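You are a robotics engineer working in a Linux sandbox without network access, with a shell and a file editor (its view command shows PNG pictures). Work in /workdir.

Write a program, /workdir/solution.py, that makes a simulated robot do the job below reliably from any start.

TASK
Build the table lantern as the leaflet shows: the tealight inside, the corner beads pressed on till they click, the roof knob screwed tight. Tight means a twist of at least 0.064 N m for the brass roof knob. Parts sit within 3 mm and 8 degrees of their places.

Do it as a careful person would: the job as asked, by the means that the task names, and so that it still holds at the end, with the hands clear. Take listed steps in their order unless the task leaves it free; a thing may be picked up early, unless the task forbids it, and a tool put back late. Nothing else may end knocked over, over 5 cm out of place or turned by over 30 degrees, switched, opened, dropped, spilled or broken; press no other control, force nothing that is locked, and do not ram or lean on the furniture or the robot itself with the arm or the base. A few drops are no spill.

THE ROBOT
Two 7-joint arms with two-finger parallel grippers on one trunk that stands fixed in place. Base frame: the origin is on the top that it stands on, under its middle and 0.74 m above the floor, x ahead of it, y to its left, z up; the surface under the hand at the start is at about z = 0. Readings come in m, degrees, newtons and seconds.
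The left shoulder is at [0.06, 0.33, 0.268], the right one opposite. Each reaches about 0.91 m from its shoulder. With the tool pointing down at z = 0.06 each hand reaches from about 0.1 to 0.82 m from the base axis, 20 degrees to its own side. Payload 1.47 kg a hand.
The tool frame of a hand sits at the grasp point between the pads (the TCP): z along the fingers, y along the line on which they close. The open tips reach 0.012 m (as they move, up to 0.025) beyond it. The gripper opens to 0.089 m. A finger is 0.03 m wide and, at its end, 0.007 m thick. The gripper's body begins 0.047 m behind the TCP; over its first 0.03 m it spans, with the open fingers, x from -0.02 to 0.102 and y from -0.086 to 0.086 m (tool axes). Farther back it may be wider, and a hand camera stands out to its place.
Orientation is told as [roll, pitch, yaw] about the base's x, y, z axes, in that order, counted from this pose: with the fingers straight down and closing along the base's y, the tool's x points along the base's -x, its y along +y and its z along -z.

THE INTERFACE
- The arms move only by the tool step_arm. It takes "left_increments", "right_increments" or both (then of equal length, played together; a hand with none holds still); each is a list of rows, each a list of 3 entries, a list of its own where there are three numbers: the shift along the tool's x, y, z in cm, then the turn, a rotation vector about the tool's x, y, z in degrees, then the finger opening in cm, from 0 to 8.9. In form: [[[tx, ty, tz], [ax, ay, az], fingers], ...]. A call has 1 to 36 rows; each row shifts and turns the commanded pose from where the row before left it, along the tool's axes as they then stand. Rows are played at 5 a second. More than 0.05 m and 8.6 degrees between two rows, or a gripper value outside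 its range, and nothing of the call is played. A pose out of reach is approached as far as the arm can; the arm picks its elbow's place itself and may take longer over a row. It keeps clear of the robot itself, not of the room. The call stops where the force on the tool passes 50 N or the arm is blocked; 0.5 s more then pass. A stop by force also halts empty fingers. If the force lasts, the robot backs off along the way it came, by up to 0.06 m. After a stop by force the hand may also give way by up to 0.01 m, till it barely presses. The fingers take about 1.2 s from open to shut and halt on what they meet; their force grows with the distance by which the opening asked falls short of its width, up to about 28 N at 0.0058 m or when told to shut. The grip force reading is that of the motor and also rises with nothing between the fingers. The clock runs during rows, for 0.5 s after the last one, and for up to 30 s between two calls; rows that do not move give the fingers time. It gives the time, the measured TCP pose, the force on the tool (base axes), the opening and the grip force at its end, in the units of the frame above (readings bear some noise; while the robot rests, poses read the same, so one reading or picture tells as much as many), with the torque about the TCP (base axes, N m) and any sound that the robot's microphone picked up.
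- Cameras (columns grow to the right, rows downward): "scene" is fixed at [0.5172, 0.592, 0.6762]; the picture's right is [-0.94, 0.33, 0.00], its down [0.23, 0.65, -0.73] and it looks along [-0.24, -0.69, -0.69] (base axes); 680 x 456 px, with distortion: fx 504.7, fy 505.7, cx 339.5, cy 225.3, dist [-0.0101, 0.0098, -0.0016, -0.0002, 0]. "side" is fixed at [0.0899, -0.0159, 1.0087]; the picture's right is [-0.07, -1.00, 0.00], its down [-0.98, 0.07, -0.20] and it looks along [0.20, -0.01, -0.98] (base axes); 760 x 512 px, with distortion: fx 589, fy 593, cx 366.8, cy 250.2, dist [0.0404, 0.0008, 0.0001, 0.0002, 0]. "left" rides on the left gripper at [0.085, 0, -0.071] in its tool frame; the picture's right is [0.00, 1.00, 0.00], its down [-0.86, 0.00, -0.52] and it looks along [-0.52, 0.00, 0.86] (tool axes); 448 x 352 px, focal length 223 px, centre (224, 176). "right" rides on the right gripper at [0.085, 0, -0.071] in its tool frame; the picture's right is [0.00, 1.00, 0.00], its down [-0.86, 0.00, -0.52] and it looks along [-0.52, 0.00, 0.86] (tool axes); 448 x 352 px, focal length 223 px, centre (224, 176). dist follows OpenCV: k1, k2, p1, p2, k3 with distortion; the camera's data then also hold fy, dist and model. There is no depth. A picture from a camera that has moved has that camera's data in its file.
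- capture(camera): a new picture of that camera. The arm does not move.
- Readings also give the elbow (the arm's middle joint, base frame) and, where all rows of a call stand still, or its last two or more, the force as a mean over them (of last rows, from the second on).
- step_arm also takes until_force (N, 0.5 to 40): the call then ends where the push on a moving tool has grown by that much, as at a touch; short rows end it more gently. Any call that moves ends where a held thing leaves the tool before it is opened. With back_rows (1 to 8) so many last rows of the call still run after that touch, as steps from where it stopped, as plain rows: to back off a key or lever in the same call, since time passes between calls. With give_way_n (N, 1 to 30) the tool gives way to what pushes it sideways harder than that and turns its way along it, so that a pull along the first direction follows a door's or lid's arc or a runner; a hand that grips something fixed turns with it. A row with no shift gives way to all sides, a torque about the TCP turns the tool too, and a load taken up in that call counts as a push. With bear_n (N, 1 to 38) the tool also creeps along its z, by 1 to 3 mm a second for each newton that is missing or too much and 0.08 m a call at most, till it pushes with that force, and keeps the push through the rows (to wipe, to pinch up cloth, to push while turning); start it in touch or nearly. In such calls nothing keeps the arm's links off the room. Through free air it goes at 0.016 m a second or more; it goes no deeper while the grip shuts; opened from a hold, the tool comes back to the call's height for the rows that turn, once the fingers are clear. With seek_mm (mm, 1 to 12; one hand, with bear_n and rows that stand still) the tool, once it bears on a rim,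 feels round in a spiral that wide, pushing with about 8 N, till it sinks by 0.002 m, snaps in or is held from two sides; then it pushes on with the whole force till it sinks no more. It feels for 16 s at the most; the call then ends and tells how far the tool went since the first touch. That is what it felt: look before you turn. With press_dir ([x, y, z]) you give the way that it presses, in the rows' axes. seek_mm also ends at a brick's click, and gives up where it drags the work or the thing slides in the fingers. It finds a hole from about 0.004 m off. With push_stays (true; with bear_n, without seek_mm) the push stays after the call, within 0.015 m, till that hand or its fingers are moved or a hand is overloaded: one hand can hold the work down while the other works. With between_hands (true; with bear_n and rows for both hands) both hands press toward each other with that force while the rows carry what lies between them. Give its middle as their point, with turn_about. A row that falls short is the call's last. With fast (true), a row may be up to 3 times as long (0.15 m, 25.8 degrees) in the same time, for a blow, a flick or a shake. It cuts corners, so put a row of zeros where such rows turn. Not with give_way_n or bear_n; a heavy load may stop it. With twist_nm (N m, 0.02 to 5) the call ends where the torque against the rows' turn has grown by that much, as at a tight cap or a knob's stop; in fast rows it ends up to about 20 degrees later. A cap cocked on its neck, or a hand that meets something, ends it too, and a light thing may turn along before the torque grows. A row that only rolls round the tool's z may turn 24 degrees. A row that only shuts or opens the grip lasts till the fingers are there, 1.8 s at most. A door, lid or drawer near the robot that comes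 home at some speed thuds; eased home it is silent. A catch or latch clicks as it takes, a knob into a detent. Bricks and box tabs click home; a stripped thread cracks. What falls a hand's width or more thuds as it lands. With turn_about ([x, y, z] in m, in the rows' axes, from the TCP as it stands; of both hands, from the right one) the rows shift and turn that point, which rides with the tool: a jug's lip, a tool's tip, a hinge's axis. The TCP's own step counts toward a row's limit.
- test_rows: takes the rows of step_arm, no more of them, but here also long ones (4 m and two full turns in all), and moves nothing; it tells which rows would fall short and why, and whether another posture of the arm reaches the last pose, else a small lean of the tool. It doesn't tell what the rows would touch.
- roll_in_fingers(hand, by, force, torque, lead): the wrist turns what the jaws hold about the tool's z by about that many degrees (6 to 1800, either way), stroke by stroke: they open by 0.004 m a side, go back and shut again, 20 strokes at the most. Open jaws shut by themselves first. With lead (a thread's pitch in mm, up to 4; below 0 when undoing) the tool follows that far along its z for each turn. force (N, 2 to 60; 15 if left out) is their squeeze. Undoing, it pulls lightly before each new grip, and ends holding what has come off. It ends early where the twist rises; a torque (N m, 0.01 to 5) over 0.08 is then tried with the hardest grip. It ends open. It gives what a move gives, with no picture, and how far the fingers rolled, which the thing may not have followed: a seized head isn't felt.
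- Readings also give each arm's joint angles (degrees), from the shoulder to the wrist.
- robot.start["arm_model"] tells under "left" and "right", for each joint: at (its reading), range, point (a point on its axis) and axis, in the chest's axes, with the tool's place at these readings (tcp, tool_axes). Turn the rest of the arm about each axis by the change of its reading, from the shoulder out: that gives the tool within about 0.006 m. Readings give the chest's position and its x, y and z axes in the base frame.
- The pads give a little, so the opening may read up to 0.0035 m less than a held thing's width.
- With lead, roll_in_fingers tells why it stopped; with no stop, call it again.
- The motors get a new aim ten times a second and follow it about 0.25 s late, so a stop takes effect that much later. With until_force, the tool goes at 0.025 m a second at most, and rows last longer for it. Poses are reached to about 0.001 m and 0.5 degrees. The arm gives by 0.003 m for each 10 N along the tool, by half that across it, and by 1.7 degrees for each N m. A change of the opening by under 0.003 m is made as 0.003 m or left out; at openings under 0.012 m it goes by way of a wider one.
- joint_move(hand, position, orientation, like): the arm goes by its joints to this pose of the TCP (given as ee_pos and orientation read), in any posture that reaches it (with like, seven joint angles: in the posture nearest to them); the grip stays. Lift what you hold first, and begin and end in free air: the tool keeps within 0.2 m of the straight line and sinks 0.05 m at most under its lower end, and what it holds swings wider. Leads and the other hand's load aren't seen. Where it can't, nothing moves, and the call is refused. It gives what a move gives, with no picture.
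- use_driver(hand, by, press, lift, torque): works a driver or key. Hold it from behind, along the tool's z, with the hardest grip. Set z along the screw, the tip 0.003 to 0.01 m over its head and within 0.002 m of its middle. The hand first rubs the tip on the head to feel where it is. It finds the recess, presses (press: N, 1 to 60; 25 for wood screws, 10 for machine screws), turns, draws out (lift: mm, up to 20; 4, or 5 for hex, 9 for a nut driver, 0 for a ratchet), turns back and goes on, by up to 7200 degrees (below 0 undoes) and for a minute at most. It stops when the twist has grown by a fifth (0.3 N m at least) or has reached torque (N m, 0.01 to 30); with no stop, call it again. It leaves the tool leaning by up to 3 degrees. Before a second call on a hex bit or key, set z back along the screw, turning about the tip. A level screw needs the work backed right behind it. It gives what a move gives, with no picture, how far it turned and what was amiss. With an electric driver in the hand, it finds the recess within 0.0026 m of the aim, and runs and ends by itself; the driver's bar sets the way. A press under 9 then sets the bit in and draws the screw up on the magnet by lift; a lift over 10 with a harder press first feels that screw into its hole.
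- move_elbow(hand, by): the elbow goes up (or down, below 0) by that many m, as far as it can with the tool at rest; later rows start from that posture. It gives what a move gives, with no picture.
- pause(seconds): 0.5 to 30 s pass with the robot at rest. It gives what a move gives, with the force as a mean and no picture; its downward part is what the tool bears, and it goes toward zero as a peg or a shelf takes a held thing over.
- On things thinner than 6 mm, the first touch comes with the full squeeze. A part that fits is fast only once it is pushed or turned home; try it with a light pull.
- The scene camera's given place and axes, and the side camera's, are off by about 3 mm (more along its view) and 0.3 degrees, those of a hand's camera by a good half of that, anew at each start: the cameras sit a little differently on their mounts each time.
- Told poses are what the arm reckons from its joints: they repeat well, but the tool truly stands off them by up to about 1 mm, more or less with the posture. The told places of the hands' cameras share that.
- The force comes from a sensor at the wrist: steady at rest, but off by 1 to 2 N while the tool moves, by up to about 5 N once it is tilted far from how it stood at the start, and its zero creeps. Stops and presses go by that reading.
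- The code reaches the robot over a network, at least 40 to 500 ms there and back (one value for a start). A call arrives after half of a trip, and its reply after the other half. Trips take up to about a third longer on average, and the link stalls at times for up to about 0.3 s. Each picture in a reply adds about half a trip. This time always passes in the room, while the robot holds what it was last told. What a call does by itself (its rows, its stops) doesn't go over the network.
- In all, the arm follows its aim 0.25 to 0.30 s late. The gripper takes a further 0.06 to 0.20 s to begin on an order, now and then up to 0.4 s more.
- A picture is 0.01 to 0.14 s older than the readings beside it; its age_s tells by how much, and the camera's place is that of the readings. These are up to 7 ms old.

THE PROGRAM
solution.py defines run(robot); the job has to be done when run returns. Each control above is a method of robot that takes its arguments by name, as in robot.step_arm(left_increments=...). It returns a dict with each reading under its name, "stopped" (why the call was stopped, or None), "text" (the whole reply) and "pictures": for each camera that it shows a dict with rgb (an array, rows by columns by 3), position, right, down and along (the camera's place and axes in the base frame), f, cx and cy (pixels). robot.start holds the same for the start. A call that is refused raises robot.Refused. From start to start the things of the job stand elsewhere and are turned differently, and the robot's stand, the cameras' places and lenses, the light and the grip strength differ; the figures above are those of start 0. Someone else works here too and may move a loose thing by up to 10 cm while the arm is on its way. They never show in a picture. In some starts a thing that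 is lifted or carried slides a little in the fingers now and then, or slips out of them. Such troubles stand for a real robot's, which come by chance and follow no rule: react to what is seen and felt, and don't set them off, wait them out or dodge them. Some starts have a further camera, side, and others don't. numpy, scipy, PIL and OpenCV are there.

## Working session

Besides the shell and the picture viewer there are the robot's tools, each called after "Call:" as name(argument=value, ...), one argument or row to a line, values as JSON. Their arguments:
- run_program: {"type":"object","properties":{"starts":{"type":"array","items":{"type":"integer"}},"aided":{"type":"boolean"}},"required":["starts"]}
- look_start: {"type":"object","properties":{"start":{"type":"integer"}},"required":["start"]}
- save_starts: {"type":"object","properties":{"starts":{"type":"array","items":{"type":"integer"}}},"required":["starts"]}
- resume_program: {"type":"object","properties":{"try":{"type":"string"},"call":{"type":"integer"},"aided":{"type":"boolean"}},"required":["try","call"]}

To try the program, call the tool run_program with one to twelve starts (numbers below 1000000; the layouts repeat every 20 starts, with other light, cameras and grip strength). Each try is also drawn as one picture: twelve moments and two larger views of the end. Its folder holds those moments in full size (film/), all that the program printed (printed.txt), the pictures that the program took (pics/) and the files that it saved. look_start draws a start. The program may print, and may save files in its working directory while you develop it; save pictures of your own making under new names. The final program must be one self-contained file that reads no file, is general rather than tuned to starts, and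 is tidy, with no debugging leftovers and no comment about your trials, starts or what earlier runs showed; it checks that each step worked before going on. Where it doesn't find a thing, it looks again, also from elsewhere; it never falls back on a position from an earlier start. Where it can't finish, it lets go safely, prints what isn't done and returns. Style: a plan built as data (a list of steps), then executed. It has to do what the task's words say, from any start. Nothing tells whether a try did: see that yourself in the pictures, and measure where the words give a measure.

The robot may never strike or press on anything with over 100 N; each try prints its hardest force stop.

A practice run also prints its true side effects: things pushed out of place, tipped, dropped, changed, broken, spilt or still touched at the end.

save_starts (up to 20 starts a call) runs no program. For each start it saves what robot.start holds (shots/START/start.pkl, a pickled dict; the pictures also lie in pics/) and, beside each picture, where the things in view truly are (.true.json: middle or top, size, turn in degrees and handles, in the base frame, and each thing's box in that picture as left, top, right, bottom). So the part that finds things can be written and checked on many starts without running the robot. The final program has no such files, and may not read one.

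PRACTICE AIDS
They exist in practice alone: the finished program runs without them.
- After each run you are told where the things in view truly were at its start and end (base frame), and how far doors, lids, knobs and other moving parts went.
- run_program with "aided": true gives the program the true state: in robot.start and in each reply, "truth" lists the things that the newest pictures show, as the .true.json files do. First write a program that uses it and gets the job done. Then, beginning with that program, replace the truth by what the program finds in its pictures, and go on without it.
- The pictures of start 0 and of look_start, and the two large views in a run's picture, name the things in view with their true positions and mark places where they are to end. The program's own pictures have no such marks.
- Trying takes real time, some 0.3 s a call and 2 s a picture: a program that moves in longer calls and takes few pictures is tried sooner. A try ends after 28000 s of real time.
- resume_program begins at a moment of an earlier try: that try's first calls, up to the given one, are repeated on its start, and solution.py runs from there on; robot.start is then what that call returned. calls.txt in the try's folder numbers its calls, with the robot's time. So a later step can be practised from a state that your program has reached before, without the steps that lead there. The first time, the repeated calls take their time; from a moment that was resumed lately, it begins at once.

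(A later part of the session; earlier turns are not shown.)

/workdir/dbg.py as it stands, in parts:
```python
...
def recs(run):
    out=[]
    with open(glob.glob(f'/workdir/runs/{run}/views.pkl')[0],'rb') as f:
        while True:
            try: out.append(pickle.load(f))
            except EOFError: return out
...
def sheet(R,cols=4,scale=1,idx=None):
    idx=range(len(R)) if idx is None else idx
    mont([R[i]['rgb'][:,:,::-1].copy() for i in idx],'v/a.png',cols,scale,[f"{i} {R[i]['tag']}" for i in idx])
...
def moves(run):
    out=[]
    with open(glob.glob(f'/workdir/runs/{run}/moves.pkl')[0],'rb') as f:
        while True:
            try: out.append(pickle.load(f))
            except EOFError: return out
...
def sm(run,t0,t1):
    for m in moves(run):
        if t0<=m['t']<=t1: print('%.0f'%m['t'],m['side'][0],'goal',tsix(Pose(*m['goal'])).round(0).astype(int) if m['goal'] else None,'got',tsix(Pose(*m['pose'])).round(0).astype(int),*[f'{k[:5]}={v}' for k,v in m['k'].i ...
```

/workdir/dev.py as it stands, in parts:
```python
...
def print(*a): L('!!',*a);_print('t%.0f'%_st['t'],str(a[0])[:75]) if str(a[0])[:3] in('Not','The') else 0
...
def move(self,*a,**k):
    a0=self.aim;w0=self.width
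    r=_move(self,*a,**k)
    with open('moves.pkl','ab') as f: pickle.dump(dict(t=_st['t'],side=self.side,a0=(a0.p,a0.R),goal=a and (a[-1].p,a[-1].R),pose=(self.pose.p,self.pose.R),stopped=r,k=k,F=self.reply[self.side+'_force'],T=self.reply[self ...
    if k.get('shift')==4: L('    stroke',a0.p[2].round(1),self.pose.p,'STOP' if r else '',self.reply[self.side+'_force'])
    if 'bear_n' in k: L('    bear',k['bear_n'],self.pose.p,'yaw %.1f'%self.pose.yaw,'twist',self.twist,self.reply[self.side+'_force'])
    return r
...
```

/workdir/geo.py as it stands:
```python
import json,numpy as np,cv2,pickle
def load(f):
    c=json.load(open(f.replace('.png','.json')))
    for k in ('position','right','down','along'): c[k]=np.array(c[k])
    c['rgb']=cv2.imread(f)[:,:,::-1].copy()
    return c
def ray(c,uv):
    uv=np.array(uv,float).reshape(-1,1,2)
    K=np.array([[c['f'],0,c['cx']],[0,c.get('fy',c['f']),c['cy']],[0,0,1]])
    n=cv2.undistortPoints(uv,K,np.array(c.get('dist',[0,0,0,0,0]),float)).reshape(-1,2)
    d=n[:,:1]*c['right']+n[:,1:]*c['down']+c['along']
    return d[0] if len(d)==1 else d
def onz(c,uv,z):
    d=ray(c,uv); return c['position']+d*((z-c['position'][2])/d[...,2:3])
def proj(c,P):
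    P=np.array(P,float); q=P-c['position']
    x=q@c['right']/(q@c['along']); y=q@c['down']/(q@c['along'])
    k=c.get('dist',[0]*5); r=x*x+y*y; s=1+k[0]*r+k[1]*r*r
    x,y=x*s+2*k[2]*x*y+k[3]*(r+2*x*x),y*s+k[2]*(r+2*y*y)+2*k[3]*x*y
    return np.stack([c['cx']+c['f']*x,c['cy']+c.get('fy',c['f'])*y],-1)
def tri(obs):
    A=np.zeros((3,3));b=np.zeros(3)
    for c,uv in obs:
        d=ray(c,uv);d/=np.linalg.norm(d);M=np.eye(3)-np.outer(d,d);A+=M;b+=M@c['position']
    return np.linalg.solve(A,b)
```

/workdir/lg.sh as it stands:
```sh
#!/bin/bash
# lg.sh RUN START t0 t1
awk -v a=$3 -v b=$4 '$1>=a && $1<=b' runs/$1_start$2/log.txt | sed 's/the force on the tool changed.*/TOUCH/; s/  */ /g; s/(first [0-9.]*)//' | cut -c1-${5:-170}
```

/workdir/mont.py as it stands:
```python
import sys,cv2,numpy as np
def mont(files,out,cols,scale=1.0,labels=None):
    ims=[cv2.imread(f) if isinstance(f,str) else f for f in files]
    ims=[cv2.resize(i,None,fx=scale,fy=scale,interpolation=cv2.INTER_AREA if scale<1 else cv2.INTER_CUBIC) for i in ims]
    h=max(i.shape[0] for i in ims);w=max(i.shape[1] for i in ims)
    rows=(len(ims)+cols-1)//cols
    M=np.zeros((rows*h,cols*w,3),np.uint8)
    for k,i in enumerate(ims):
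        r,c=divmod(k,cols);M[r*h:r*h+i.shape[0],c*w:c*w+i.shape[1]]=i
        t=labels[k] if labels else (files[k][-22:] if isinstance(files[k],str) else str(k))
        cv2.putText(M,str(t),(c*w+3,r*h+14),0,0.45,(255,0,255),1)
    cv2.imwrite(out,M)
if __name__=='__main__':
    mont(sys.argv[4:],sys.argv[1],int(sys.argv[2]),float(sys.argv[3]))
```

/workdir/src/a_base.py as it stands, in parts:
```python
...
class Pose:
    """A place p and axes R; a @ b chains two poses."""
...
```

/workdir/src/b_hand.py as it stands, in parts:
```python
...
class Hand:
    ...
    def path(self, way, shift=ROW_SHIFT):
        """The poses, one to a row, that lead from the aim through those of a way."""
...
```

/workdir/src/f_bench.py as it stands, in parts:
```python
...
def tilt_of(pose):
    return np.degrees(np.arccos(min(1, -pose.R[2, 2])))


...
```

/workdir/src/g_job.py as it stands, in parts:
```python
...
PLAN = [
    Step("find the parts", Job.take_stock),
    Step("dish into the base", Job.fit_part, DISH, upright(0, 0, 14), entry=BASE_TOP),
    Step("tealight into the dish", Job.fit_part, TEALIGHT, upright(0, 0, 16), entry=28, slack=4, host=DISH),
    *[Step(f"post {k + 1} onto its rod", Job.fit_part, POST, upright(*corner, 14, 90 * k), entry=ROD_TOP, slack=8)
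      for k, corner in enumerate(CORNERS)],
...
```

View /workdir/runs/032_start52/film.png

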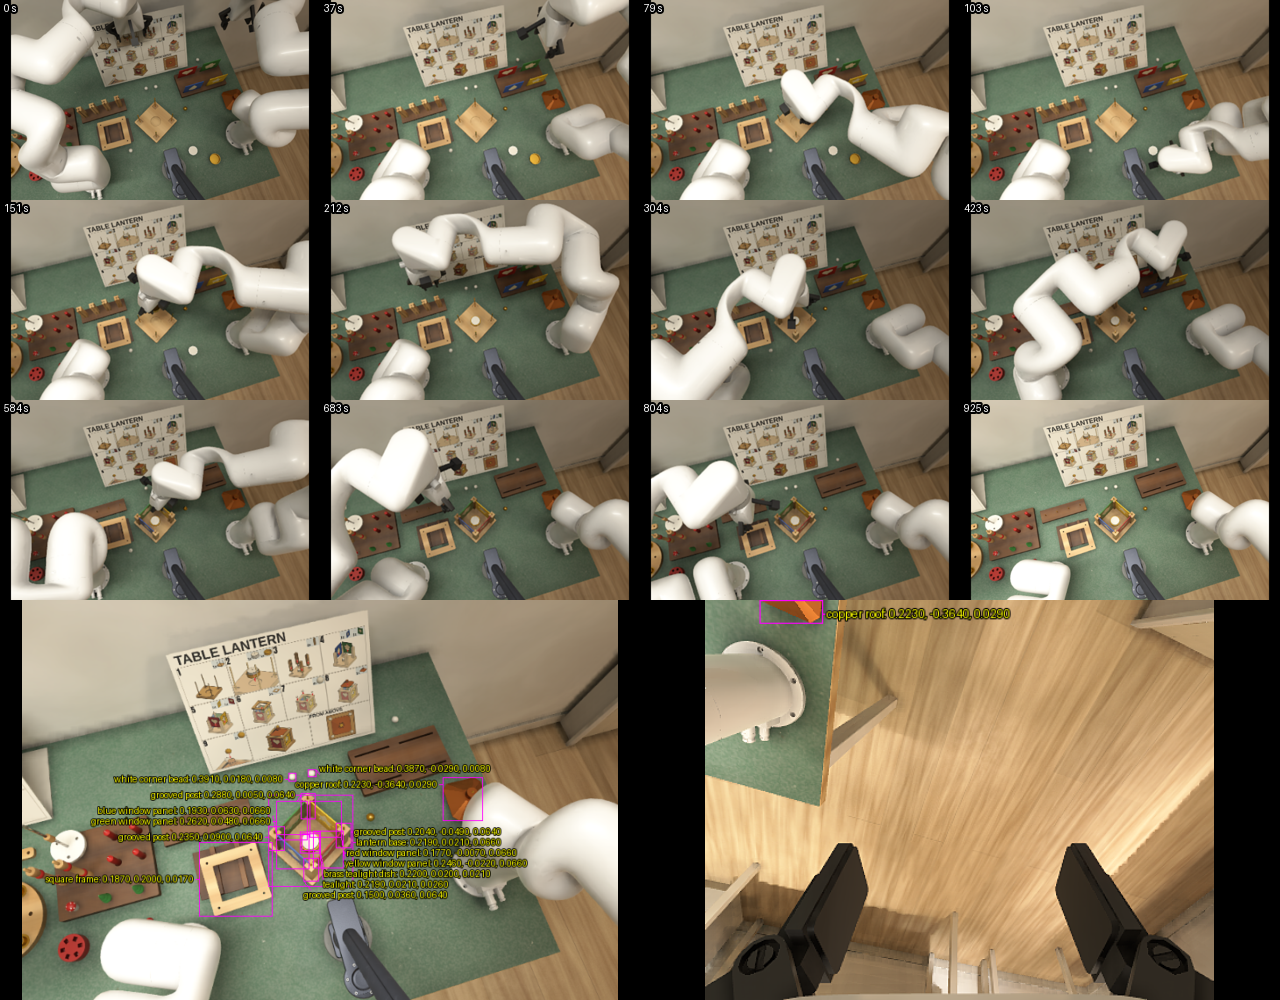

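```bash
cd /workdir && ./lg.sh 032 58 70 125 150; echo; ./lg.sh 032 58 635 760 150; OMP_NUM_THREADS=1 python -c "
from dbg import *
sm('032_start58',80,93);sm('032_start58',648,662)"
```

```text
 74 look 8 r [272. 14. 177.] yaw 104 tilt 0 q7 110/135 elb 533 w 88.8
 74 lantern [269.06 16. -0.33 0.04 0.01 2.77] share 0.94  [-1.66 0.13 -3.35 0.16 0.03 0.05] 
 84 look 9 r [102. -50. 130.] yaw -180 tilt 0 q7 50/81 elb 499 w 62.2
 84 part dish [-4.28 2.2 0. ] share 0.82  
 91 !! dish into the base: stopped in row 1 (right hand): TOUCH
 102 == dish into the base
 108 look 10 r [ 98. -48. 130.] yaw -180 tilt 0 q7 51/82 elb 500 w 62.2
 108 part dish [0. 0. 0.] share 0.00  FAIL
 108 !! dish into the base: the dish is not where it was
 121 look 11 r [ 98. -48. 309.] yaw -38 tilt 0 q7 -68/-60 elb 527 w 88.8

 644 look 75 r [ 531. -292. 126.] yaw 180 tilt 0 q7 4/5 elb 551 w 31.8
 644 part bead [-1.33 2.5 0. ] share 1.00  
 650 look 76 r [ 530. -289. 26.] yaw 180 tilt 0 q7 3/5 elb 525 w 31.8
 650 part bead [ 0.61 -0.02 0. ] share 0.93  
 658 text stopped in row 10 (right hand): the held thing left the tool; the commanded pose is now the measured one
 658 !! bead 1 pressed on till it clicks: the bead has left the fingers
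 663 text heard: thud, thud
 664 look 77 r [319. 71. 308.] yaw -63 tilt 0 q7 -60/-60 elb 561 w 88.8
 670 look 78 r [319. 71. 308.] yaw 177 tilt 0 q7 60/60 elb 561 w 88.8
 670 find bead []
 674 look 79 r [230. -20. 380.] yaw -120 tilt 0 q7 -6/1 elb 556 w 88.8
 678 look 80 r [ 230. -249. 381.] yaw -120 tilt 0 q7 -28/-35 elb 481 w 88.8
 682 look 81 r [ 230. -480. 380.] yaw -120 tilt 0 q7 -55/-102 elb 436 w 88.8
 690 look 82 l [230. 131. 380.] yaw 120 tilt 0 q7 6/-10 elb 515 w 88.8
 694 look 83 l [ 231. -100. 379.] yaw 120 tilt 0 q7 10/9 elb 563 w 88.8
 694 find bead []
 698 look 84 l [401. 130. 380.] yaw 60 tilt 0 q7 -71/-90 elb 545 w 88.8
 702 look 85 l [ 400. -100. 380.] yaw 60 tilt 0 q7 -81/-68 elb 522 w 88.8
 718 look 86 r [400. -20. 380.] yaw -60 tilt 0 q7 -75/-78 elb 563 w 88.8
 723 look 87 r [ 400. -250. 380.] yaw -60 tilt 0 q7 -79/-107 elb 518 w 88.8
 728 look 88 r [ 400. -481. 380.] yaw -60 tilt 0 q7 -102/-144 elb 467 w 88.8
 728 find bead []
 733 look 89 r [320. -20. 380.] yaw -90 tilt 0 q7 -32/-40 elb 562 w 88.8
 737 look 90 r [ 320. -250. 380.] yaw -90 tilt 0 q7 -41/-73 elb 487 w 88.8
 742 look 91 r [ 320. -480. 380.] yaw -90 tilt 0 q7 -66/-120 elb 416 w 88.8
 748 do move_elbow [ 140.1 -639.9 380. ] w 88.8
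 756 look 92 l [320. 130. 380.] yaw 90 tilt 0 q7 -37/-52 elb 541 w 88.8
 759 look 93 l [ 320. -100. 379.] yaw 90 tilt 0 q7 -34/-31 elb 553 w 88.8
 759 find bead []
 759 !! bead 1 pressed on till it clicks: the bead is nowhere to be seen
 759 !! Not done: bead 1 pressed on till it clicks; bead 2 pressed on till it clicks; bead 3 pressed on till it clicks; bead 4 pressed on till it clic
84 r goal [ 102  -50  130    0    0 -180] got [ 102  -50  130    0    0 -180] grip=62 until=6.0  F [-0.1, -0.6, -0.3] w 62 q7 50
85 r goal [  98  -48  130    0    0 -180] got [  98  -48  130    0    0 -180]  F [-0.2, -0.7, -0.4] w 62 q7 50
90 r goal [  98  -48   30    0    0 -180] got [  98  -48   35    0    0 -180] until=4.0 STOP F [0.1, -0.4, -0.3] w 62 q7 50
91 r goal [  98  -48   30    0    0 -180] got [  98  -48   34    0    0 -180] until=4.0 STOP F [-0.2, -0.5, 0.0] w 62 q7 50
92 r goal None got [  98  -48   34    0    0 -180] grip=76.19999999999999  F [0.0, -0.6, -0.5] w 76 q7 50
650 r goal [ 530 -289   26    0    0 -180] got [ 530 -289   26    0    0  180] until=4.0  F [1.0, 0.6, -0.6] w 32 q7 3
652 r goal None got [ 530 -289   26    0    0  180] grip=0  F [1.0, 0.4, -0.5] w 16 q7 4
653 r goal [ 530 -289   51    0    0  180] got [ 530 -289   51    0    0  180] until=20  F [0.9, 0.2, -0.7] w 16 q7 4
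656 r goal [ 530 -289  260    0    0  180] got [ 530 -288  260    0    0  180]  F [0.8, 0.4, -0.7] w 16 q7 5
658 r goal [ 320   70  260    0    0 -118] got [ 319   71  258    0   -1 -117] STOP F [0.5, 0.4, -0.6] w 0 q7 -5
660 r goal None got [ 320   70  259    0   -1 -117] grip=14.0  F [0.8, 0.3, -0.9] w 14 q7 -5
661 r goal [ 320   70  260    0    0 -118] got [ 319   70  260    0   -1 -117] until=25  F [0.6, 0.5, -0.7] w 14 q7 -5
661 r goal [ 320   70  260    0    0 -118] got [ 319   70  260    0   -1 -117]  F [0.6, 0.4, -0.6] w 14 q7 -5
```

View /workdir/runs/032_start58/film.png

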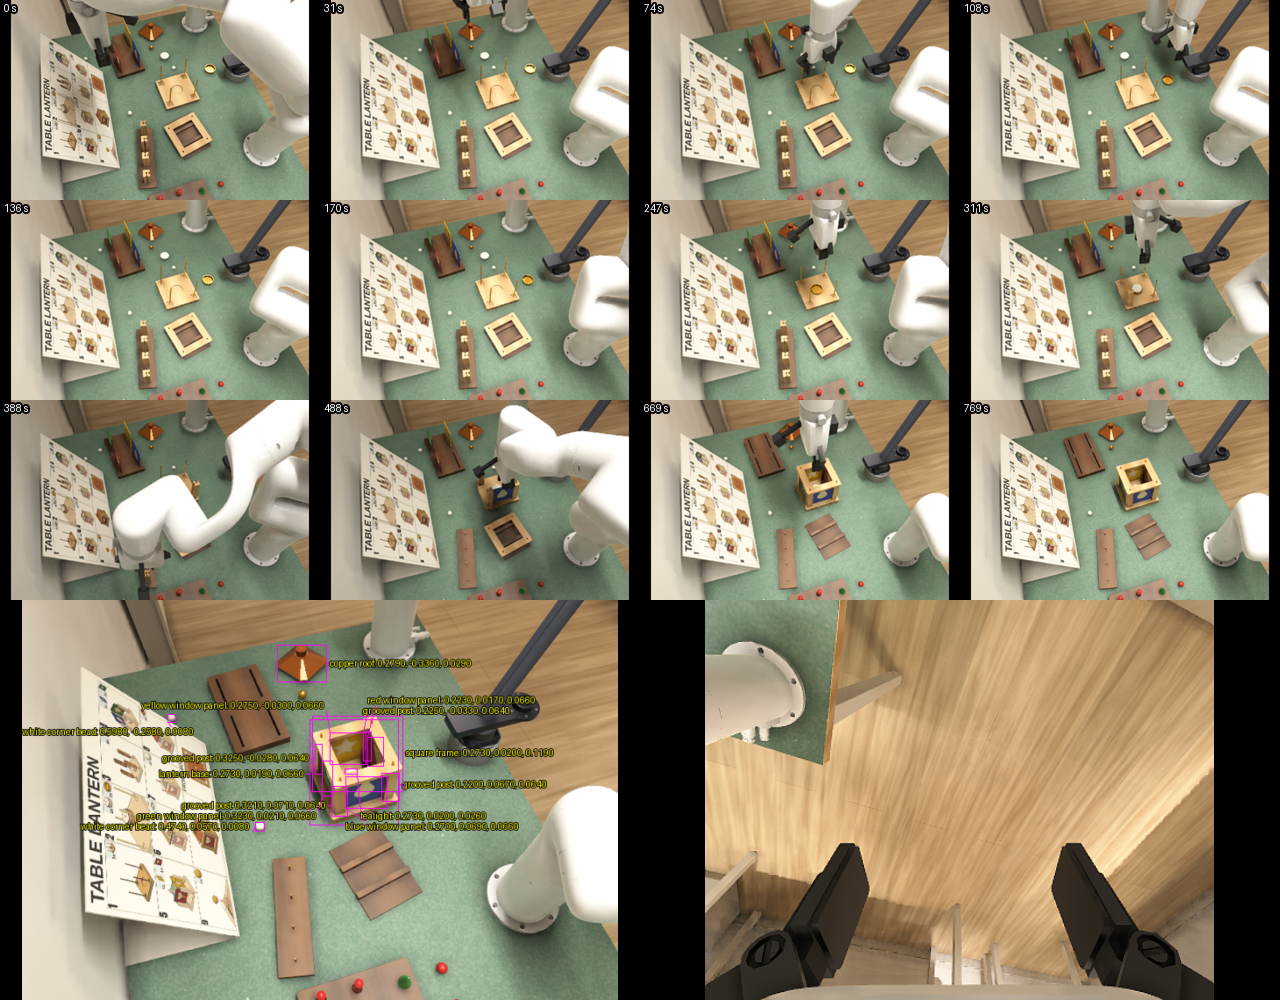

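```bash
cd /workdir && OMP_NUM_THREADS=1 python -c "
from dbg import *
R=recs('032_start58');sheet(R,3,1,[77,78,79,80,82,85,86,87,9])"
```

```text
(no output)
```

View /workdir/v/a.png

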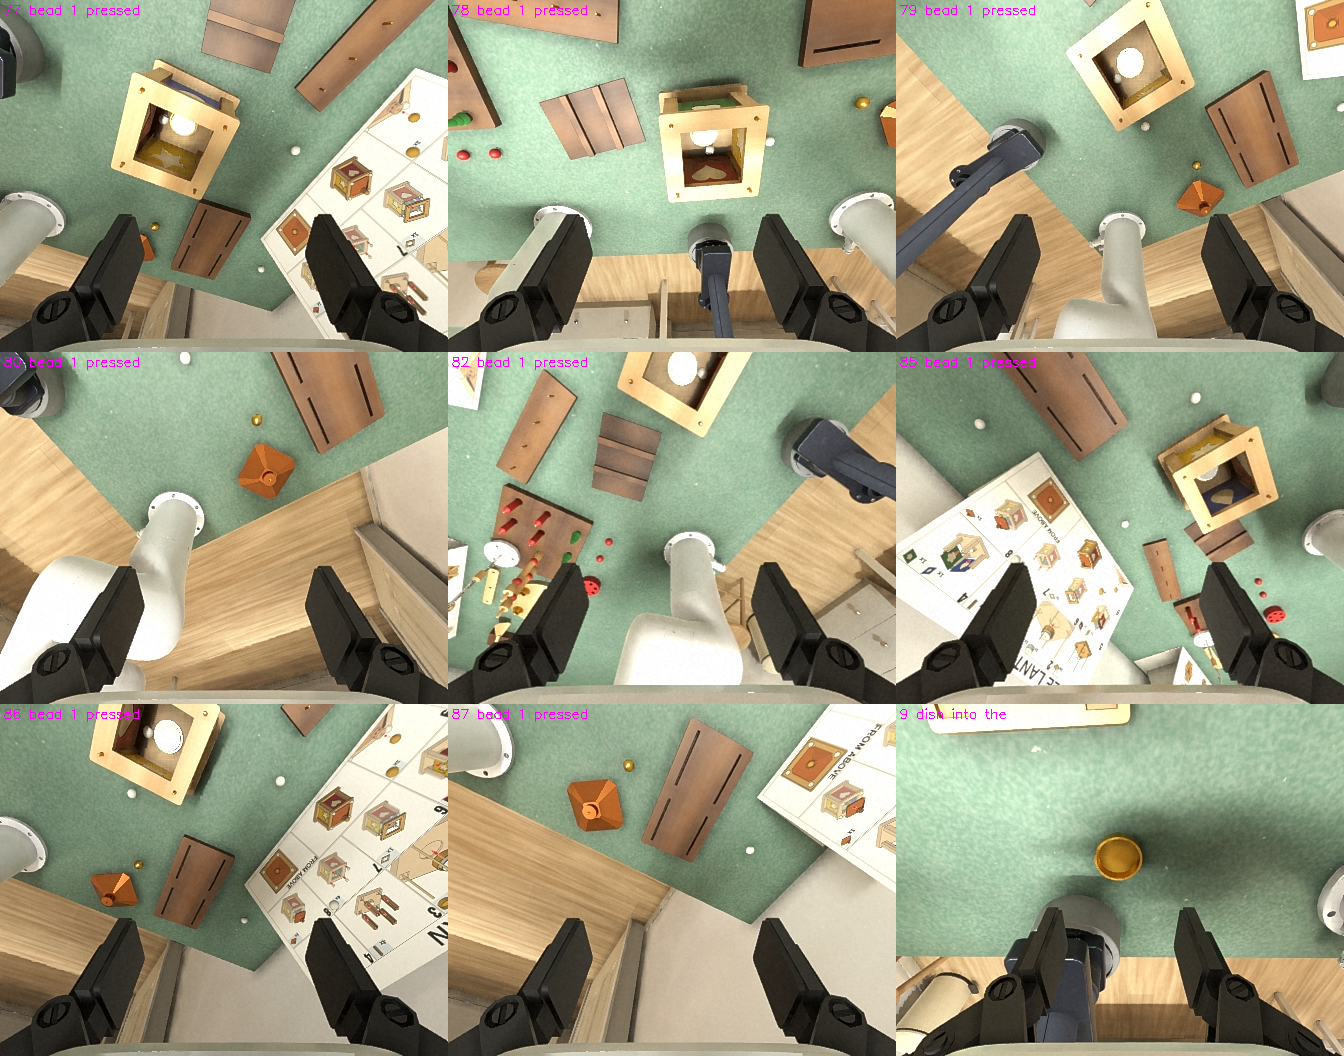

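```bash
cd /workdir && ./lg.sh 032 64 40 160 140; echo; ./lg.sh 032 68 95 104 150; ./lg.sh 032 68 735 778 150; OMP_NUM_THREADS=1 python -c "
from dbg import *
sm('032_start68',96,102);sm('032_start68',745,761)"
```

```text
 40 look 4 r [ 321. -480. 381.] yaw -90 tilt 0 q7 -109/-120 elb 537 w 88.8
 40 find base [[255.0, -305.0, 4.0]]
 40 find leaflet [[545.0, -274.0, -1.0]]
 40 find post rack [[472.0, -85.0, 92.0]]
 40 find frame [[294.0, -54.0, 77.0]]
 40 find roof [[138.0, -506.0, 84.0]]
 40 find red panel [[495.0, -394.0, 89.0]]
 40 find green panel [[503.0, -509.0, 92.0]]
 40 find blue panel [[414.0, -398.0, 92.0]]
 40 find yellow panel [[421.0, -515.0, 93.0]]
 40 find dish [[448.0, -614.0, 0.0]]
 40 find tealight [[251.0, -503.0, 0.0]]
 40 find knob [[150.0, -610.0, 0.0]]
 40 find bead [[389.0, -268.0, 0.0], [435.0, -242.0, 0.0], [293.0, -424.0, 0.0], [361.0, -470.0, 0.0]]
 40 == dish into the base
 53 look 5 r [ 256. -305. 260.] yaw -38 tilt 0 q7 -129/-135 elb 459 w 88.8
 61 look 6 r [ 255. -305. 176.] yaw -128 tilt 0 q7 -60/-45 elb 448 w 88.8
 66 look 7 r [ 255. -305. 260.] yaw 142 tilt 0 q7 8/45 elb 403 w 88.8
 73 look 8 r [ 255. -306. 177.] yaw 52 tilt 0 q7 92/135 elb 354 w 88.8
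 73 lantern [ 255.08 -305.37 0. 0. 0. 4.42] share 0.32  [0. 0. 0. 0. 0. 0.] FAIL
 73 !! dish into the base: the base is not where it was
 86 look 9 r [ 278. -303. 308.] yaw -113 tilt 0 q7 -58/-60 elb 487 w 88.8
 91 look 10 r [ 278. -302. 308.] yaw 128 tilt 0 q7 36/60 elb 467 w 88.8
 91 lantern [ 255.08 -305.37 0. 0. 0. 4.42] share 0.47  FAIL
 98 look 11 r [229. -20. 380.] yaw -120 tilt 0 q7 -18/1 elb 538 w 88.8
 102 look 12 r [ 230. -250. 380.] yaw -120 tilt 0 q7 -46/-35 elb 478 w 88.8
 107 look 13 r [ 230. -480. 380.] yaw -120 tilt 0 q7 -75/-101 elb 482 w 88.8
 118 look 14 l [229. 130. 380.] yaw 120 tilt 0 q7 -28/-10 elb 513 w 88.8
 123 look 15 l [ 230. -100. 379.] yaw 120 tilt 0 q7 6/8 elb 563 w 88.8
 123 lantern [ 196.43 -232.18 1.15 0.02 0.26 4.83] share 0.80  
 123 == dish into the base
 145 look 16 r [ 447. -614. 129.] yaw 90 tilt 0 q7 50/54 elb 548 w 62.0
 145 part dish [-5.51 -3.62 0. ] share 0.85  
 150 look 17 r [ 441. -617. 30.] yaw 90 tilt 0 q7 43/53 elb 521 w 62.0
 150 part dish [-0.21 0.92 0. ] share 1.00  
 154 !! dish into the base: there is no room to put the dish down
 154 !! Not done: dish into the base; tealight into the dish; post 1 onto its rod; post 2 onto its rod; post 3 onto its rod; post 4 onto its

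 96 look 10 r [ 220. -165. 30.] yaw -30 tilt 0 q7 -97/-104 elb 560 w 62.1
 96 part dish [-0.02 0.39 0. ] share 0.90  
 102 text heard: thud | stopped in row 4 (right hand): the held thing left the tool; the commanded pose is now the measured one
 102 !! dish into the base: the dish has left the fingers
 756 look 83 r [ 493. -200. 131.] yaw -180 tilt 30 q7 11/17 elb 508 w 32.1
 756 part bead [ 1.5 -0.85 0. ] share 0.89  
 759 !! bead 4 pressed on till it clicks: stopped in row 1 (right hand): TOUCH
 767 == bead 4 pressed on till it clicks
 773 look 84 r [ 494. -200. 131.] yaw -180 tilt 30 q7 11/17 elb 507 w 32.1
 773 part bead [0.04 0.36 0. ] share 0.82  
 776 !! bead 4 pressed on till it clicks: stopped in row 1 (right hand): TOUCH
98 r goal None got [ 220 -165   30    0    0  -30] grip=0  F [0.2, -0.1, 0.2] w 45 q7 -97
99 r goal [ 220 -165   55    0    0  -30] got [ 220 -165   55    0    0  -30] until=20  F [0.1, -0.1, -0.7] w 45 q7 -97
101 r goal [ 220 -165  260    0    0  -30] got [ 220 -165  260    0    0  -30]  F [0.0, -0.3, -0.5] w 45 q7 -98
748 r goal [ 493 -199  260    0  -30 -180] got [ 493 -200  257    0  -30 -180] grip=32  F [0.9, -1.5, 1.6] w 32 q7 13
749 r goal [ 493 -199  260    0  -30 -180] got [ 493 -200  259    0  -30 -180] grip=32  F [0.8, -1.0, 1.6] w 32 q7 13
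755 r goal [ 493 -199  131    0  -30 -180] got [ 494 -200  136    0  -30 -180] grip=32 until=6.0 STOP F [0.8, -1.1, 1.6] w 32 q7 11
756 r goal [ 493 -199  131    0  -30 -180] got [ 493 -200  131    0  -30 -180] grip=32 until=6.0  F [0.8, -1.2, 1.5] w 32 q7 11
757 r goal [ 495 -200  131    0  -30 -180] got [ 494 -200  131    0  -30 -180]  F [0.4, -0.8, 1.9] w 32 q7 11
758 r goal [ 495 -200   31    0  -30 -180] got [ 495 -201  130    0  -30 -180] until=4.0 STOP F [1.1, -1.3, 1.7] w 32 q7 11
759 r goal [ 495 -200   31    0  -30 -180] got [ 495 -200  125    0  -30 -180] until=4.0 STOP F [0.9, -1.0, 1.4] w 32 q7 11
761 r goal None got [ 495 -200  125    0  -30 -180] grip=46.099999999999994  F [0.8, -1.1, 1.6] w 46 q7 11
```

```bash
cd /workdir && ./lg.sh 032 71 425 480 140; echo ...; ./lg.sh 032 71 555 580 140; echo ...; ./lg.sh 032 71 640 660 140; echo ...;  ./lg.sh 032 71 755 830 140; OMP_NUM_THREADS=1 python -c "
from dbg import *
sm('032_start71',436,443);sm('032_start71',772,812)"
```

```text
 429 look 41 l [ 418. -155. 199.] yaw 90 tilt 0 q7 -24/-36 elb 493 w 30.4
 429 part blue panel [-0.26 0.76 0.54] share 1.00  
 436 look 42 l [ 417. -156. 99.] yaw 90 tilt 0 q7 -21/-36 elb 471 w 30.4
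 436 part blue panel [-0.99 -0.21 -0.42] share 0.80  
 442 text stopped in row 1 (left hand): the held thing left the tool; the commanded pose is now the measured one
 442 !! blue panel between its posts: the blue panel has left the fingers
 453 look 43 l [ 390. -122. 308.] yaw 66 tilt 0 q7 -51/-60 elb 527 w 88.7
 460 look 44 l [ 391. -122. 309.] yaw -174 tilt 0 q7 65/60 elb 532 w 88.7
 460 find blue panel [[406.0, -157.0, 90.0]]
 460 == blue panel between its posts
 470 look 45 l [ 406. -157. 200.] yaw 90 tilt 0 q7 -23/-35 elb 497 w 29.6
 470 part blue panel [-0.32 -3.6 0.77] share 0.84  
 477 look 46 l [ 410. -157. 100.] yaw 91 tilt 0 q7 -20/-35 elb 472 w 29.9
 477 part blue panel [0. 0. 0.] share 0.36  FAIL
 477 !! blue panel between its posts: the blue panel is not where it was
...
 557 look 53 r [ 496. -270. 200.] yaw -89 tilt 0 q7 -51/-83 elb 500 w 29.9
 557 part green panel [ 0.37 6.19 -0.59] share 0.57  
 564 look 54 r [ 490. -268. 99.] yaw -90 tilt 0 q7 -46/-82 elb 487 w 29.9
 564 part green panel [0. 0. 0.] share 0.29  FAIL
 564 !! green panel between its posts: the green panel is not where it was
 577 look 55 r [ 490. -269. 308.] yaw -112 tilt 0 q7 -35/-60 elb 524 w 88.7
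...
 640 look 61 r [ 416. -271. 199.] yaw 90 tilt 0 q7 116/99 elb 549 w 29.9
 640 part yellow panel [-7.04 3.87 1.57] share 0.52  
 646 look 62 r [ 412. -278. 100.] yaw 92 tilt 0 q7 109/97 elb 561 w 29.9
 646 part yellow panel [0. 0. 0.] share 0.34  FAIL
 646 !! yellow panel between its posts: the yellow panel is not where it was
...
 756 look 72 r [184. 20. 159.] yaw -99 tilt 0 q7 -4/-11 elb 563 w 29.9
 756 seat [1.] 
 756 == frame onto the rods
 768 look 73 r [306. 231. 140.] yaw -61 tilt 0 q7 -63/-52 elb 481 w 44.0
 768 part frame [-0.39 0.12 -0.04] share 1.00  
 776 look 74 r [306. 231. 40.] yaw -61 tilt 0 q7 -66/-52 elb 448 w 44.0
 776 part frame [ 0.54 -0.17 -0.04] share 1.00  
 790 look 75 r [284. 6. 179.] yaw -99 tilt 0 q7 -18/-25 elb 564 w 24.0
 790 held [-0. 0. -0. 0. 0. 0.] share 0.18  
 790 lantern [232.71 12.41 -0.01 -0.09 -0.03 -8.61] share 0.43  FAIL
 790 !! frame onto the rods: the base is not where it was
 792 text stopped in row 1 (right hand): the held thing left the tool; the commanded pose is now the measured one
 799 !! frame onto the rods: the frame has left the fingers
 806 look 76 r [258. -12. 308.] yaw -62 tilt 0 q7 -47/-60 elb 552 w 88.7
 814 look 77 r [258. -12. 308.] yaw 178 tilt 0 q7 65/60 elb 560 w 88.7
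 814 find frame []
 820 look 78 r [230. -20. 380.] yaw -120 tilt 0 q7 10/1 elb 554 w 88.4
 824 look 79 r [ 230. -250. 380.] yaw -120 tilt 0 q7 1/-35 elb 446 w 88.4
 830 look 80 r [ 230. -480. 380.] yaw -120 tilt 0 q7 -25/-101 elb 347 w 88.7
436 l goal [ 417 -156   99    0    0   90] got [ 417 -156   99    0    0   90] until=4.0  F [0.1, 0.0, 0.4] w 30 q7 -21
439 l goal None got [ 417 -156  100    0    0   90] grip=0  F [0.1, -0.2, 0.3] w 3 q7 -21
441 l goal [ 417 -156  124    0    0   90] got [ 416 -156  124    0    0   90] until=20  F [0.0, 0.0, 0.1] w 4 q7 -22
442 l goal [ 417 -156  260    0    0   90] got [ 416 -156  160    0    0   91] STOP F [-0.1, 0.0, 0.5] w 0 q7 -23
776 r goal [306 231  40   0   0 -61] got [306 231  40   0   0 -61] until=4.0  F [-0.7, -0.4, 0.7] w 44 q7 -66
778 r goal None got [306 231  40   0   0 -61] grip=0  F [-0.6, -0.5, 0.7] w 24 q7 -65
780 r goal [306 231  65   0   0 -61] got [306 232  65   0   0 -61] until=20  F [-0.8, -0.3, -0.1] w 24 q7 -64
783 r goal [306 231 260   0   0 -61] got [306 232 260   0   0 -61]  F [-0.6, -0.6, 0.1] w 24 q7 -60
786 r goal [284   4 260   0   0 -99] got [284   5 260   0   0 -99]  F [-0.7, -0.6, 0.0] w 24 q7 -16
790 r goal [284   4 180   0   0 -99] got [284   6 179   0   0 -99] until=6.0  F [-0.7, -0.6, 0.1] w 24 q7 -18
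792 r goal [284   5 260   0   0 -99] got [285   6 181   0   0 -99] until=25 STOP F [-0.5, -0.6, 0.8] w 0 q7 -18
798 r goal [309 -20 260   0   0 -99] got [309 -20 259   0   0 -99] until=6.0  F [-0.9, -0.4, 0.7] w 0 q7 -21
799 r goal [309 -20 260   0   0 -99] got [309 -20 260   0   0 -99]  F [-0.8, -0.4, 0.7] w 0 q7 -21
801 r goal None got [309 -20 259   0   0 -99] grip=14.0  F [-0.8, -0.4, 0.7] w 14 q7 -21
802 r goal [309 -20 260   0   0 -99] got [309 -20 259   0   0 -99] until=25  F [-0.8, -0.3, 0.7] w 14 q7 -21
803 r goal [309 -20 260   0   0 -99] got [309 -20 259   0   0 -99]  F [-0.9, -0.3, 0.6] w 14 q7 -21
805 r goal [258 -12 308   0   0 -62] got [258 -12 308   0   0 -62] grip=88.9  F [-0.6, -0.2, 0.7] w 89 q7 -47
806 r goal [258 -12 308   0   0 -62] got [258 -12 308   0   0 -62] grip=88.9  F [-0.6, -0.4, 0.6] w 89 q7 -47
808 r goal [258 -12 308   0   0 -62] got [258 -12 308   0   0 -62]  F [-0.6, -0.3, 0.6] w 89 q7 -47
```

```bash
cd /workdir && OMP_NUM_THREADS=1 python -c "
from dbg import *
R=recs('032_start71');sheet(R,3,1,[45,46,53,54,62,74,75,76,77])"; ./lg.sh 032 71 477 520 140
```

```text
 477 look 46 l [ 410. -157. 100.] yaw 91 tilt 0 q7 -20/-35 elb 472 w 29.9
 477 part blue panel [0. 0. 0.] share 0.36  FAIL
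 477 !! blue panel between its posts: the blue panel is not where it was
 491 look 47 l [ 386. -125. 308.] yaw 66 tilt 0 q7 -50/-60 elb 526 w 88.7
 498 look 48 l [ 386. -124. 308.] yaw -174 tilt 0 q7 66/60 elb 532 w 88.7
 498 find blue panel [[406.0, -156.0, 92.0]]
 498 == blue panel between its posts
 508 look 49 l [ 407. -156. 200.] yaw 92 tilt 0 q7 -20/-33 elb 496 w 30.4
 508 part blue panel [-0.36 0.17 -1.62] share 0.86  
 515 look 50 l [ 406. -157. 100.] yaw 90 tilt 0 q7 -18/-35 elb 472 w 30.4
 515 part blue panel [-0.61 -0.47 -0.16] share 0.75  
```

View /workdir/v/a.png

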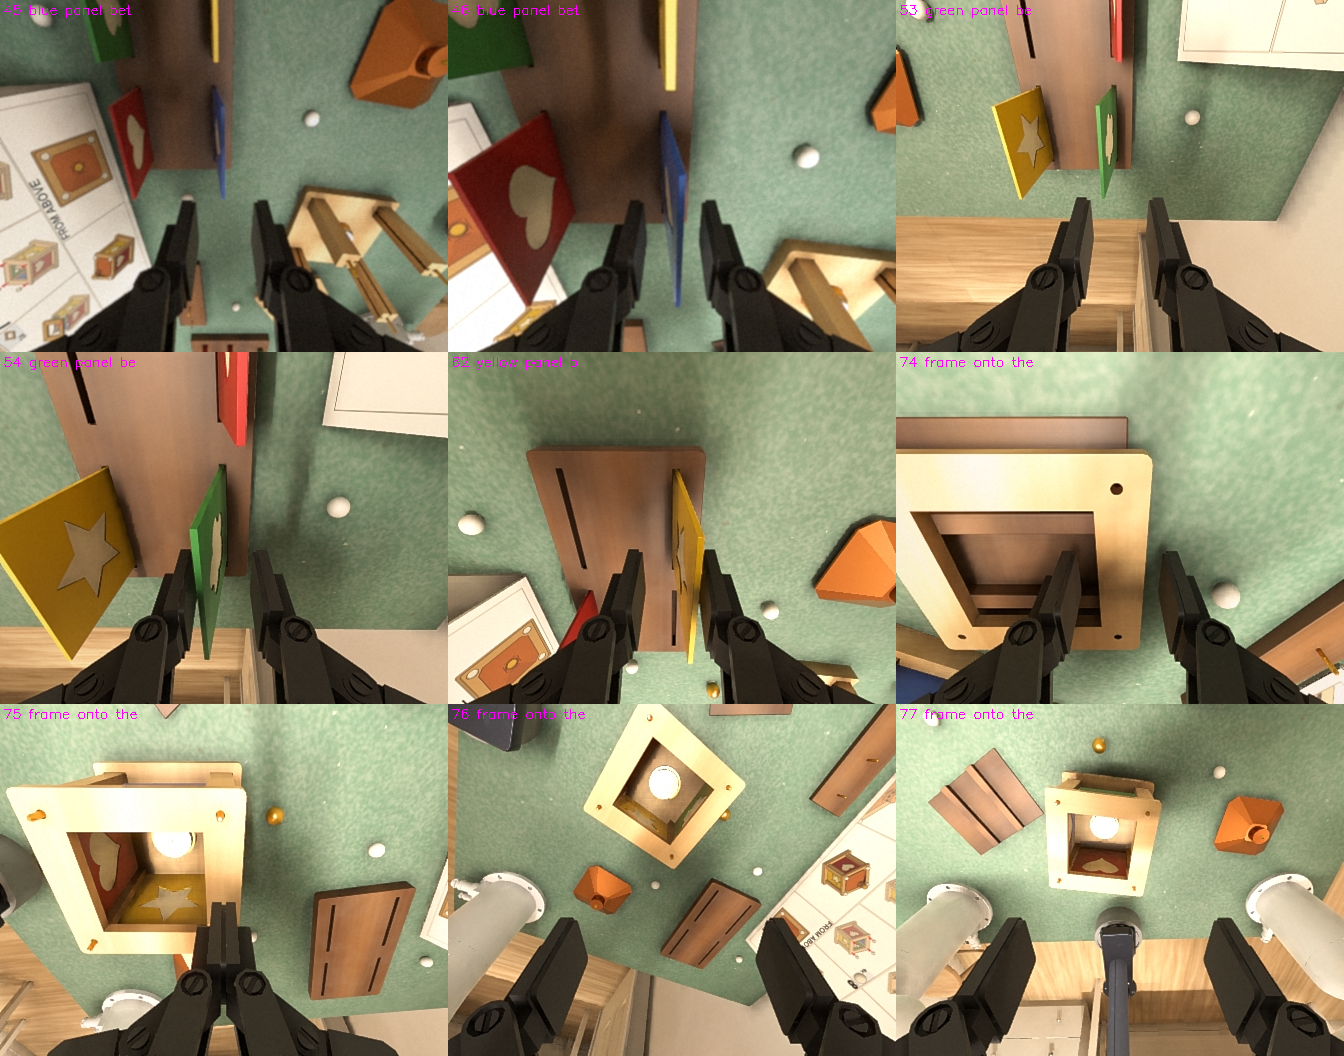

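```bash
cd /workdir
cat > t31.py <<'E'
from dbg import *
import collections,os
S=collections.defaultdict(lambda:[0,0])
for d in sorted(glob.glob('runs/03[2]_*'))+sorted(glob.glob('runs/027_*')):
    M=moves(os.path.basename(d))
    for i,m in enumerate(M):
        u=m['k'].get('until_force')
        if u and m['goal'] and 'shift' not in m['k'] and u<10 and abs(m['goal'][0][2]-m['a0'][0][2])>10:
            t=round(tilt_of(Pose(*m['goal']))/10)*10
            S[t,u][1]+=1
            if m['stopped'] and abs(m['pose'][0][2]-m['goal'][0][2])>1.5:
                S[t,u][0]+=1
                if t<20 or 'start68' not in d: print(d[5:],'%.0f'%m['t'],t,u,m['side'][0],m['a0'][0].round(),m['pose'][0][2].round(),m['goal'][0][2].round(),m['F'],m['held'])
for k in sorted(S): print(k,S[k])
E
OMP_NUM_THREADS=1 python t31.py; grep -h -E "bear 4.0" runs/032_start5[3457]/log.txt | sed 's/  */ /g' | cut -c1-90 | head -40
```

```text
032_start58 90 0 4.0 r [ 98. -48. 130.] 35.0 30.0 [0.1, -0.4, -0.3] None
027_start48 509 0 6.0 r [ 442. -203.  237.] 232.0 222.0 [0.2, -0.1, -0.6] green panel
027_start48 920 30 4.0 r [ 495. -201.  131.] 129.0 31.0 [0.3, 0.1, -0.5] None
(0, 4.0) [1, 331]
(0, 6.0) [1, 1393]
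(10, 4.0) [0, 20]
(10, 6.0) [0, 102]
(20, 4.0) [0, 28]
(20, 6.0) [0, 128]
(30, 4.0) [17, 22]
(30, 6.0) [1, 31]
 934 bear 4.0 [304.6 -34.1 197.5] yaw -43.0 twist 0.07 [-0.5, 0.1, 4.1]
 935 bear 4.0 [304.3 -34. 197.5] yaw -45.4 twist 0.09 [-0.9, -0.9, 4.9]
 937 bear 4.0 [304.3 -34.1 197.5] yaw -47.9 twist 0.1 [-0.7, -0.5, 3.4]
 938 bear 4.0 [323.2 19. 192.2] yaw -208.1 twist 0.11 [-0.9, -1.4, 4.0]
 1150 bear 4.0 [339.7 -31.7 194.4] yaw -215.8 twist 0.06 [0.3, -0.3, 4.0]
 1151 bear 4.0 [339.8 -31.7 194.4] yaw -218.2 twist 0.06 [0.3, -0.4, 4.0]
 1153 bear 4.0 [339.6 -31.8 194.3] yaw -220.6 twist 0.14 [-0.1, -0.2, 4.1]
 918 bear 4.0 [341.5 30.3 194.1] yaw -116.5 twist 0.08 [-0.5, -0.8, 3.2]
 919 bear 4.0 [341.5 30.1 194.1] yaw -119.0 twist 0.07 [-0.7, 0.3, 3.0]
 921 bear 4.0 [341.5 30.5 194. ] yaw -121.4 twist 0.11 [-0.3, -1.2, 4.8]
```

```bash
cd /workdir && cat t21.py x1.py | head -90; OMP_NUM_THREADS=1 python -c "
import pickle
D=pickle.load(open('drops.pkl','rb'));print(len(D),type(D[0]));print([str(x)[:200] for x in (D[0] if not isinstance(D[0],dict) else D[0].items())])"
```

```text
from dbg import *
import os,collections
NM={'post':'grooved post','bead':'bead','knob':'knob','dish':'dish','tealight':'tealight','roof':'roof','frame':'frame'}
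D=[]
for d in sorted(glob.glob('runs/028_*')):
    run=os.path.basename(d);R=recs(run)
    log=[l for l in open(d+'/log.txt') if ' DROP ' in l or ' TIP ' in l]
    for l in log:
        t=float(l.split()[0]);w=l.split();name=w[2]+(' panel' if w[3]=='panel' else '')
        idx=[i for i,r in enumerate(R) if r['t']>=t-.6 and r['tag'].startswith(('drop','tip'))][:2 if 'DROP' in l else 6]
        if not idx: continue
        xy=np.array(l[l.index('[')+1:l.index(']')].split(),float)[:2]
        key=NM.get(name,name.split()[0]+' window')
        before=[x for x in R[idx[0]-1]['truth']]
        out=[]
        for i in idx:
            c=[x for x in R[i]['truth'] if key in x['name'] and not(name=='tealight' and 'dish' in x['name'])]
            if c:
                x=min(c,key=lambda x:norm(1000*vec(*x['centre'])[:2]-xy));out.append(x)
        D.append((run,w[1],name,idx,out,xy,l))
pickle.dump(D,open('drops.pkl','wb'))
G=collections.defaultdict(list)
for run,how,name,idx,out,xy,l in D:
    w=l.split();h=w[4] if 'panel' in name else w[3]
    G[how,'panel' if 'panel' in name else name].append('%s:h%s'%(run[9:],h)+('(%.0f)'%float(w[5]) if how=='TIP' else '')+(' t%s d%.0f'%('/'.join(dict.fromkeys('%.0f'%x.get('tilt',0) for x in (out if how=='TIP' else out[-1:]))),norm(1000*vec(*out[-1]['centre'])[:2]-xy)) if out else ' ?'))
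for k,v in G.items(): print(k,'; '.join(v))
print(D[0][4][0])

# ======== drop experiment
def drop(job,step):
    hand=job.hand
    try:
        job.take(step);hand=job.hand
        h=RNG.choice([0,15,30,50,80,130]);k=job.held.kind
        if h: job.go(hand.aim.shifted(h*UP))
        lost=Part(k,hand.pose@job.held.pose);job.held=None
        hand.move(grip=min(OPEN,k.grip.width+25),rest=8)
        L('DROP',k.name,h+25,six(lost.pose))
        hand.move(hand.aim.at_height(max(hand.aim.p[2],TRAVEL)),until_force=25)
        _st['step']='drop '+k.name
        for v in job.look_over(lost.pose.p): pass
    except Trouble as e:
        L('!!',e);job.held=None;hand.move(grip=60);hand.move(hand.aim.at_height(max(hand.aim.p[2],TRAVEL)),until_force=25)
def tip(job,step):
    """set a ball down turned by 40..80 degrees"""
    try:
        step=dataclasses.replace(step,tilts=(-30,))
        job.take(step);hand=job.hand;k=job.held.kind;c=vec(0,0,8 if k is KNOB else 7);r=9.6 if k is KNOB else 8.5
        spot=[s for s,room in job.bench.free_spots() if room>=50 and 300<norm((s-hand.shoulder)[:2])<480][0]
        mid=job.held.pose.at(c);t=RNG.choice([0,15,30,40]);best=None
        for yaw in range(0,360,20):
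            R=rz(yaw)@TOOL_DOWN@rot((0,t,0));tool=Pose(spot+r*UP-R@mid,R)
            e=effort(hand,tool,k.grip.opening,job.bench.solid())
            if best is None or e<best[0]: best=e,tool
        tool=best[1];job.travel(tool.shifted(25*UP));job.lower(tool);L('TIP',k.name,t,'tilt',np.degrees(np.arccos((hand.pose@job.held.pose).R[2,2])),spot)
        _st['step']='tip '+k.name;hand.look();job.let_go();hand.move(rest=15);hand.look()
        for w in (-100,0,100):
            out=spot-hand.shoulder;job.travel(tool_down(spot[0],spot[1],70,heading(out)+hand.sign*(w+180)),OPEN);hand.look()
    except Trouble as e:
        L('!!',e);job.held=None;hand=job.hand;hand.move(grip=60);hand.move(hand.aim.at_height(max(hand.aim.p[2],TRAVEL)),until_force=25)
import dataclasses
S={s.kind:s for s in PLAN if s.kind}
def final(job,step):
    _st['step']='end survey';job.survey(0)
def mk(f,k):
    def a(job,step):
        _st['job'],_st['step']=job,step.name;L('==',step.name);return f(job,step)
    return dataclasses.replace(S[k],action=a,name=f.__name__[0]+' '+k.name) if k else Step('end',a)
_run2=run
def run(robot):
    global RNG,PLAN
    RNG=np.random.default_rng(int(abs(robot.start['left_ee_pos'][0])*1e4)+int(robot.start['pictures']['left']['rgb'].sum()))
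    pan=[RED,GREEN,BLUE,YELLOW];RNG.shuffle(pan)
    PLAN=[PLAN[0],mk(tip,BEAD),mk(tip if RNG.random()<.5 else drop,KNOB),mk(drop,BEAD),mk(drop,BEAD),mk(drop,POST),mk(drop,pan[0]),mk(drop,POST),mk(drop,pan[1]),mk(drop,TEALIGHT),mk(drop,DISH),mk(drop,ROOF),mk(drop,FRAME),mk(final,None)]
    _run2(robot)
92 <class 'tuple'>
['028_start0', 'TIP', 'knob', '[13, 14, 15, 16, 17, 18]', '[]', '[160.  80.]', '  159 TIP knob 15 tilt 44.800406456926595 [160.  80.   0.]\n']
```

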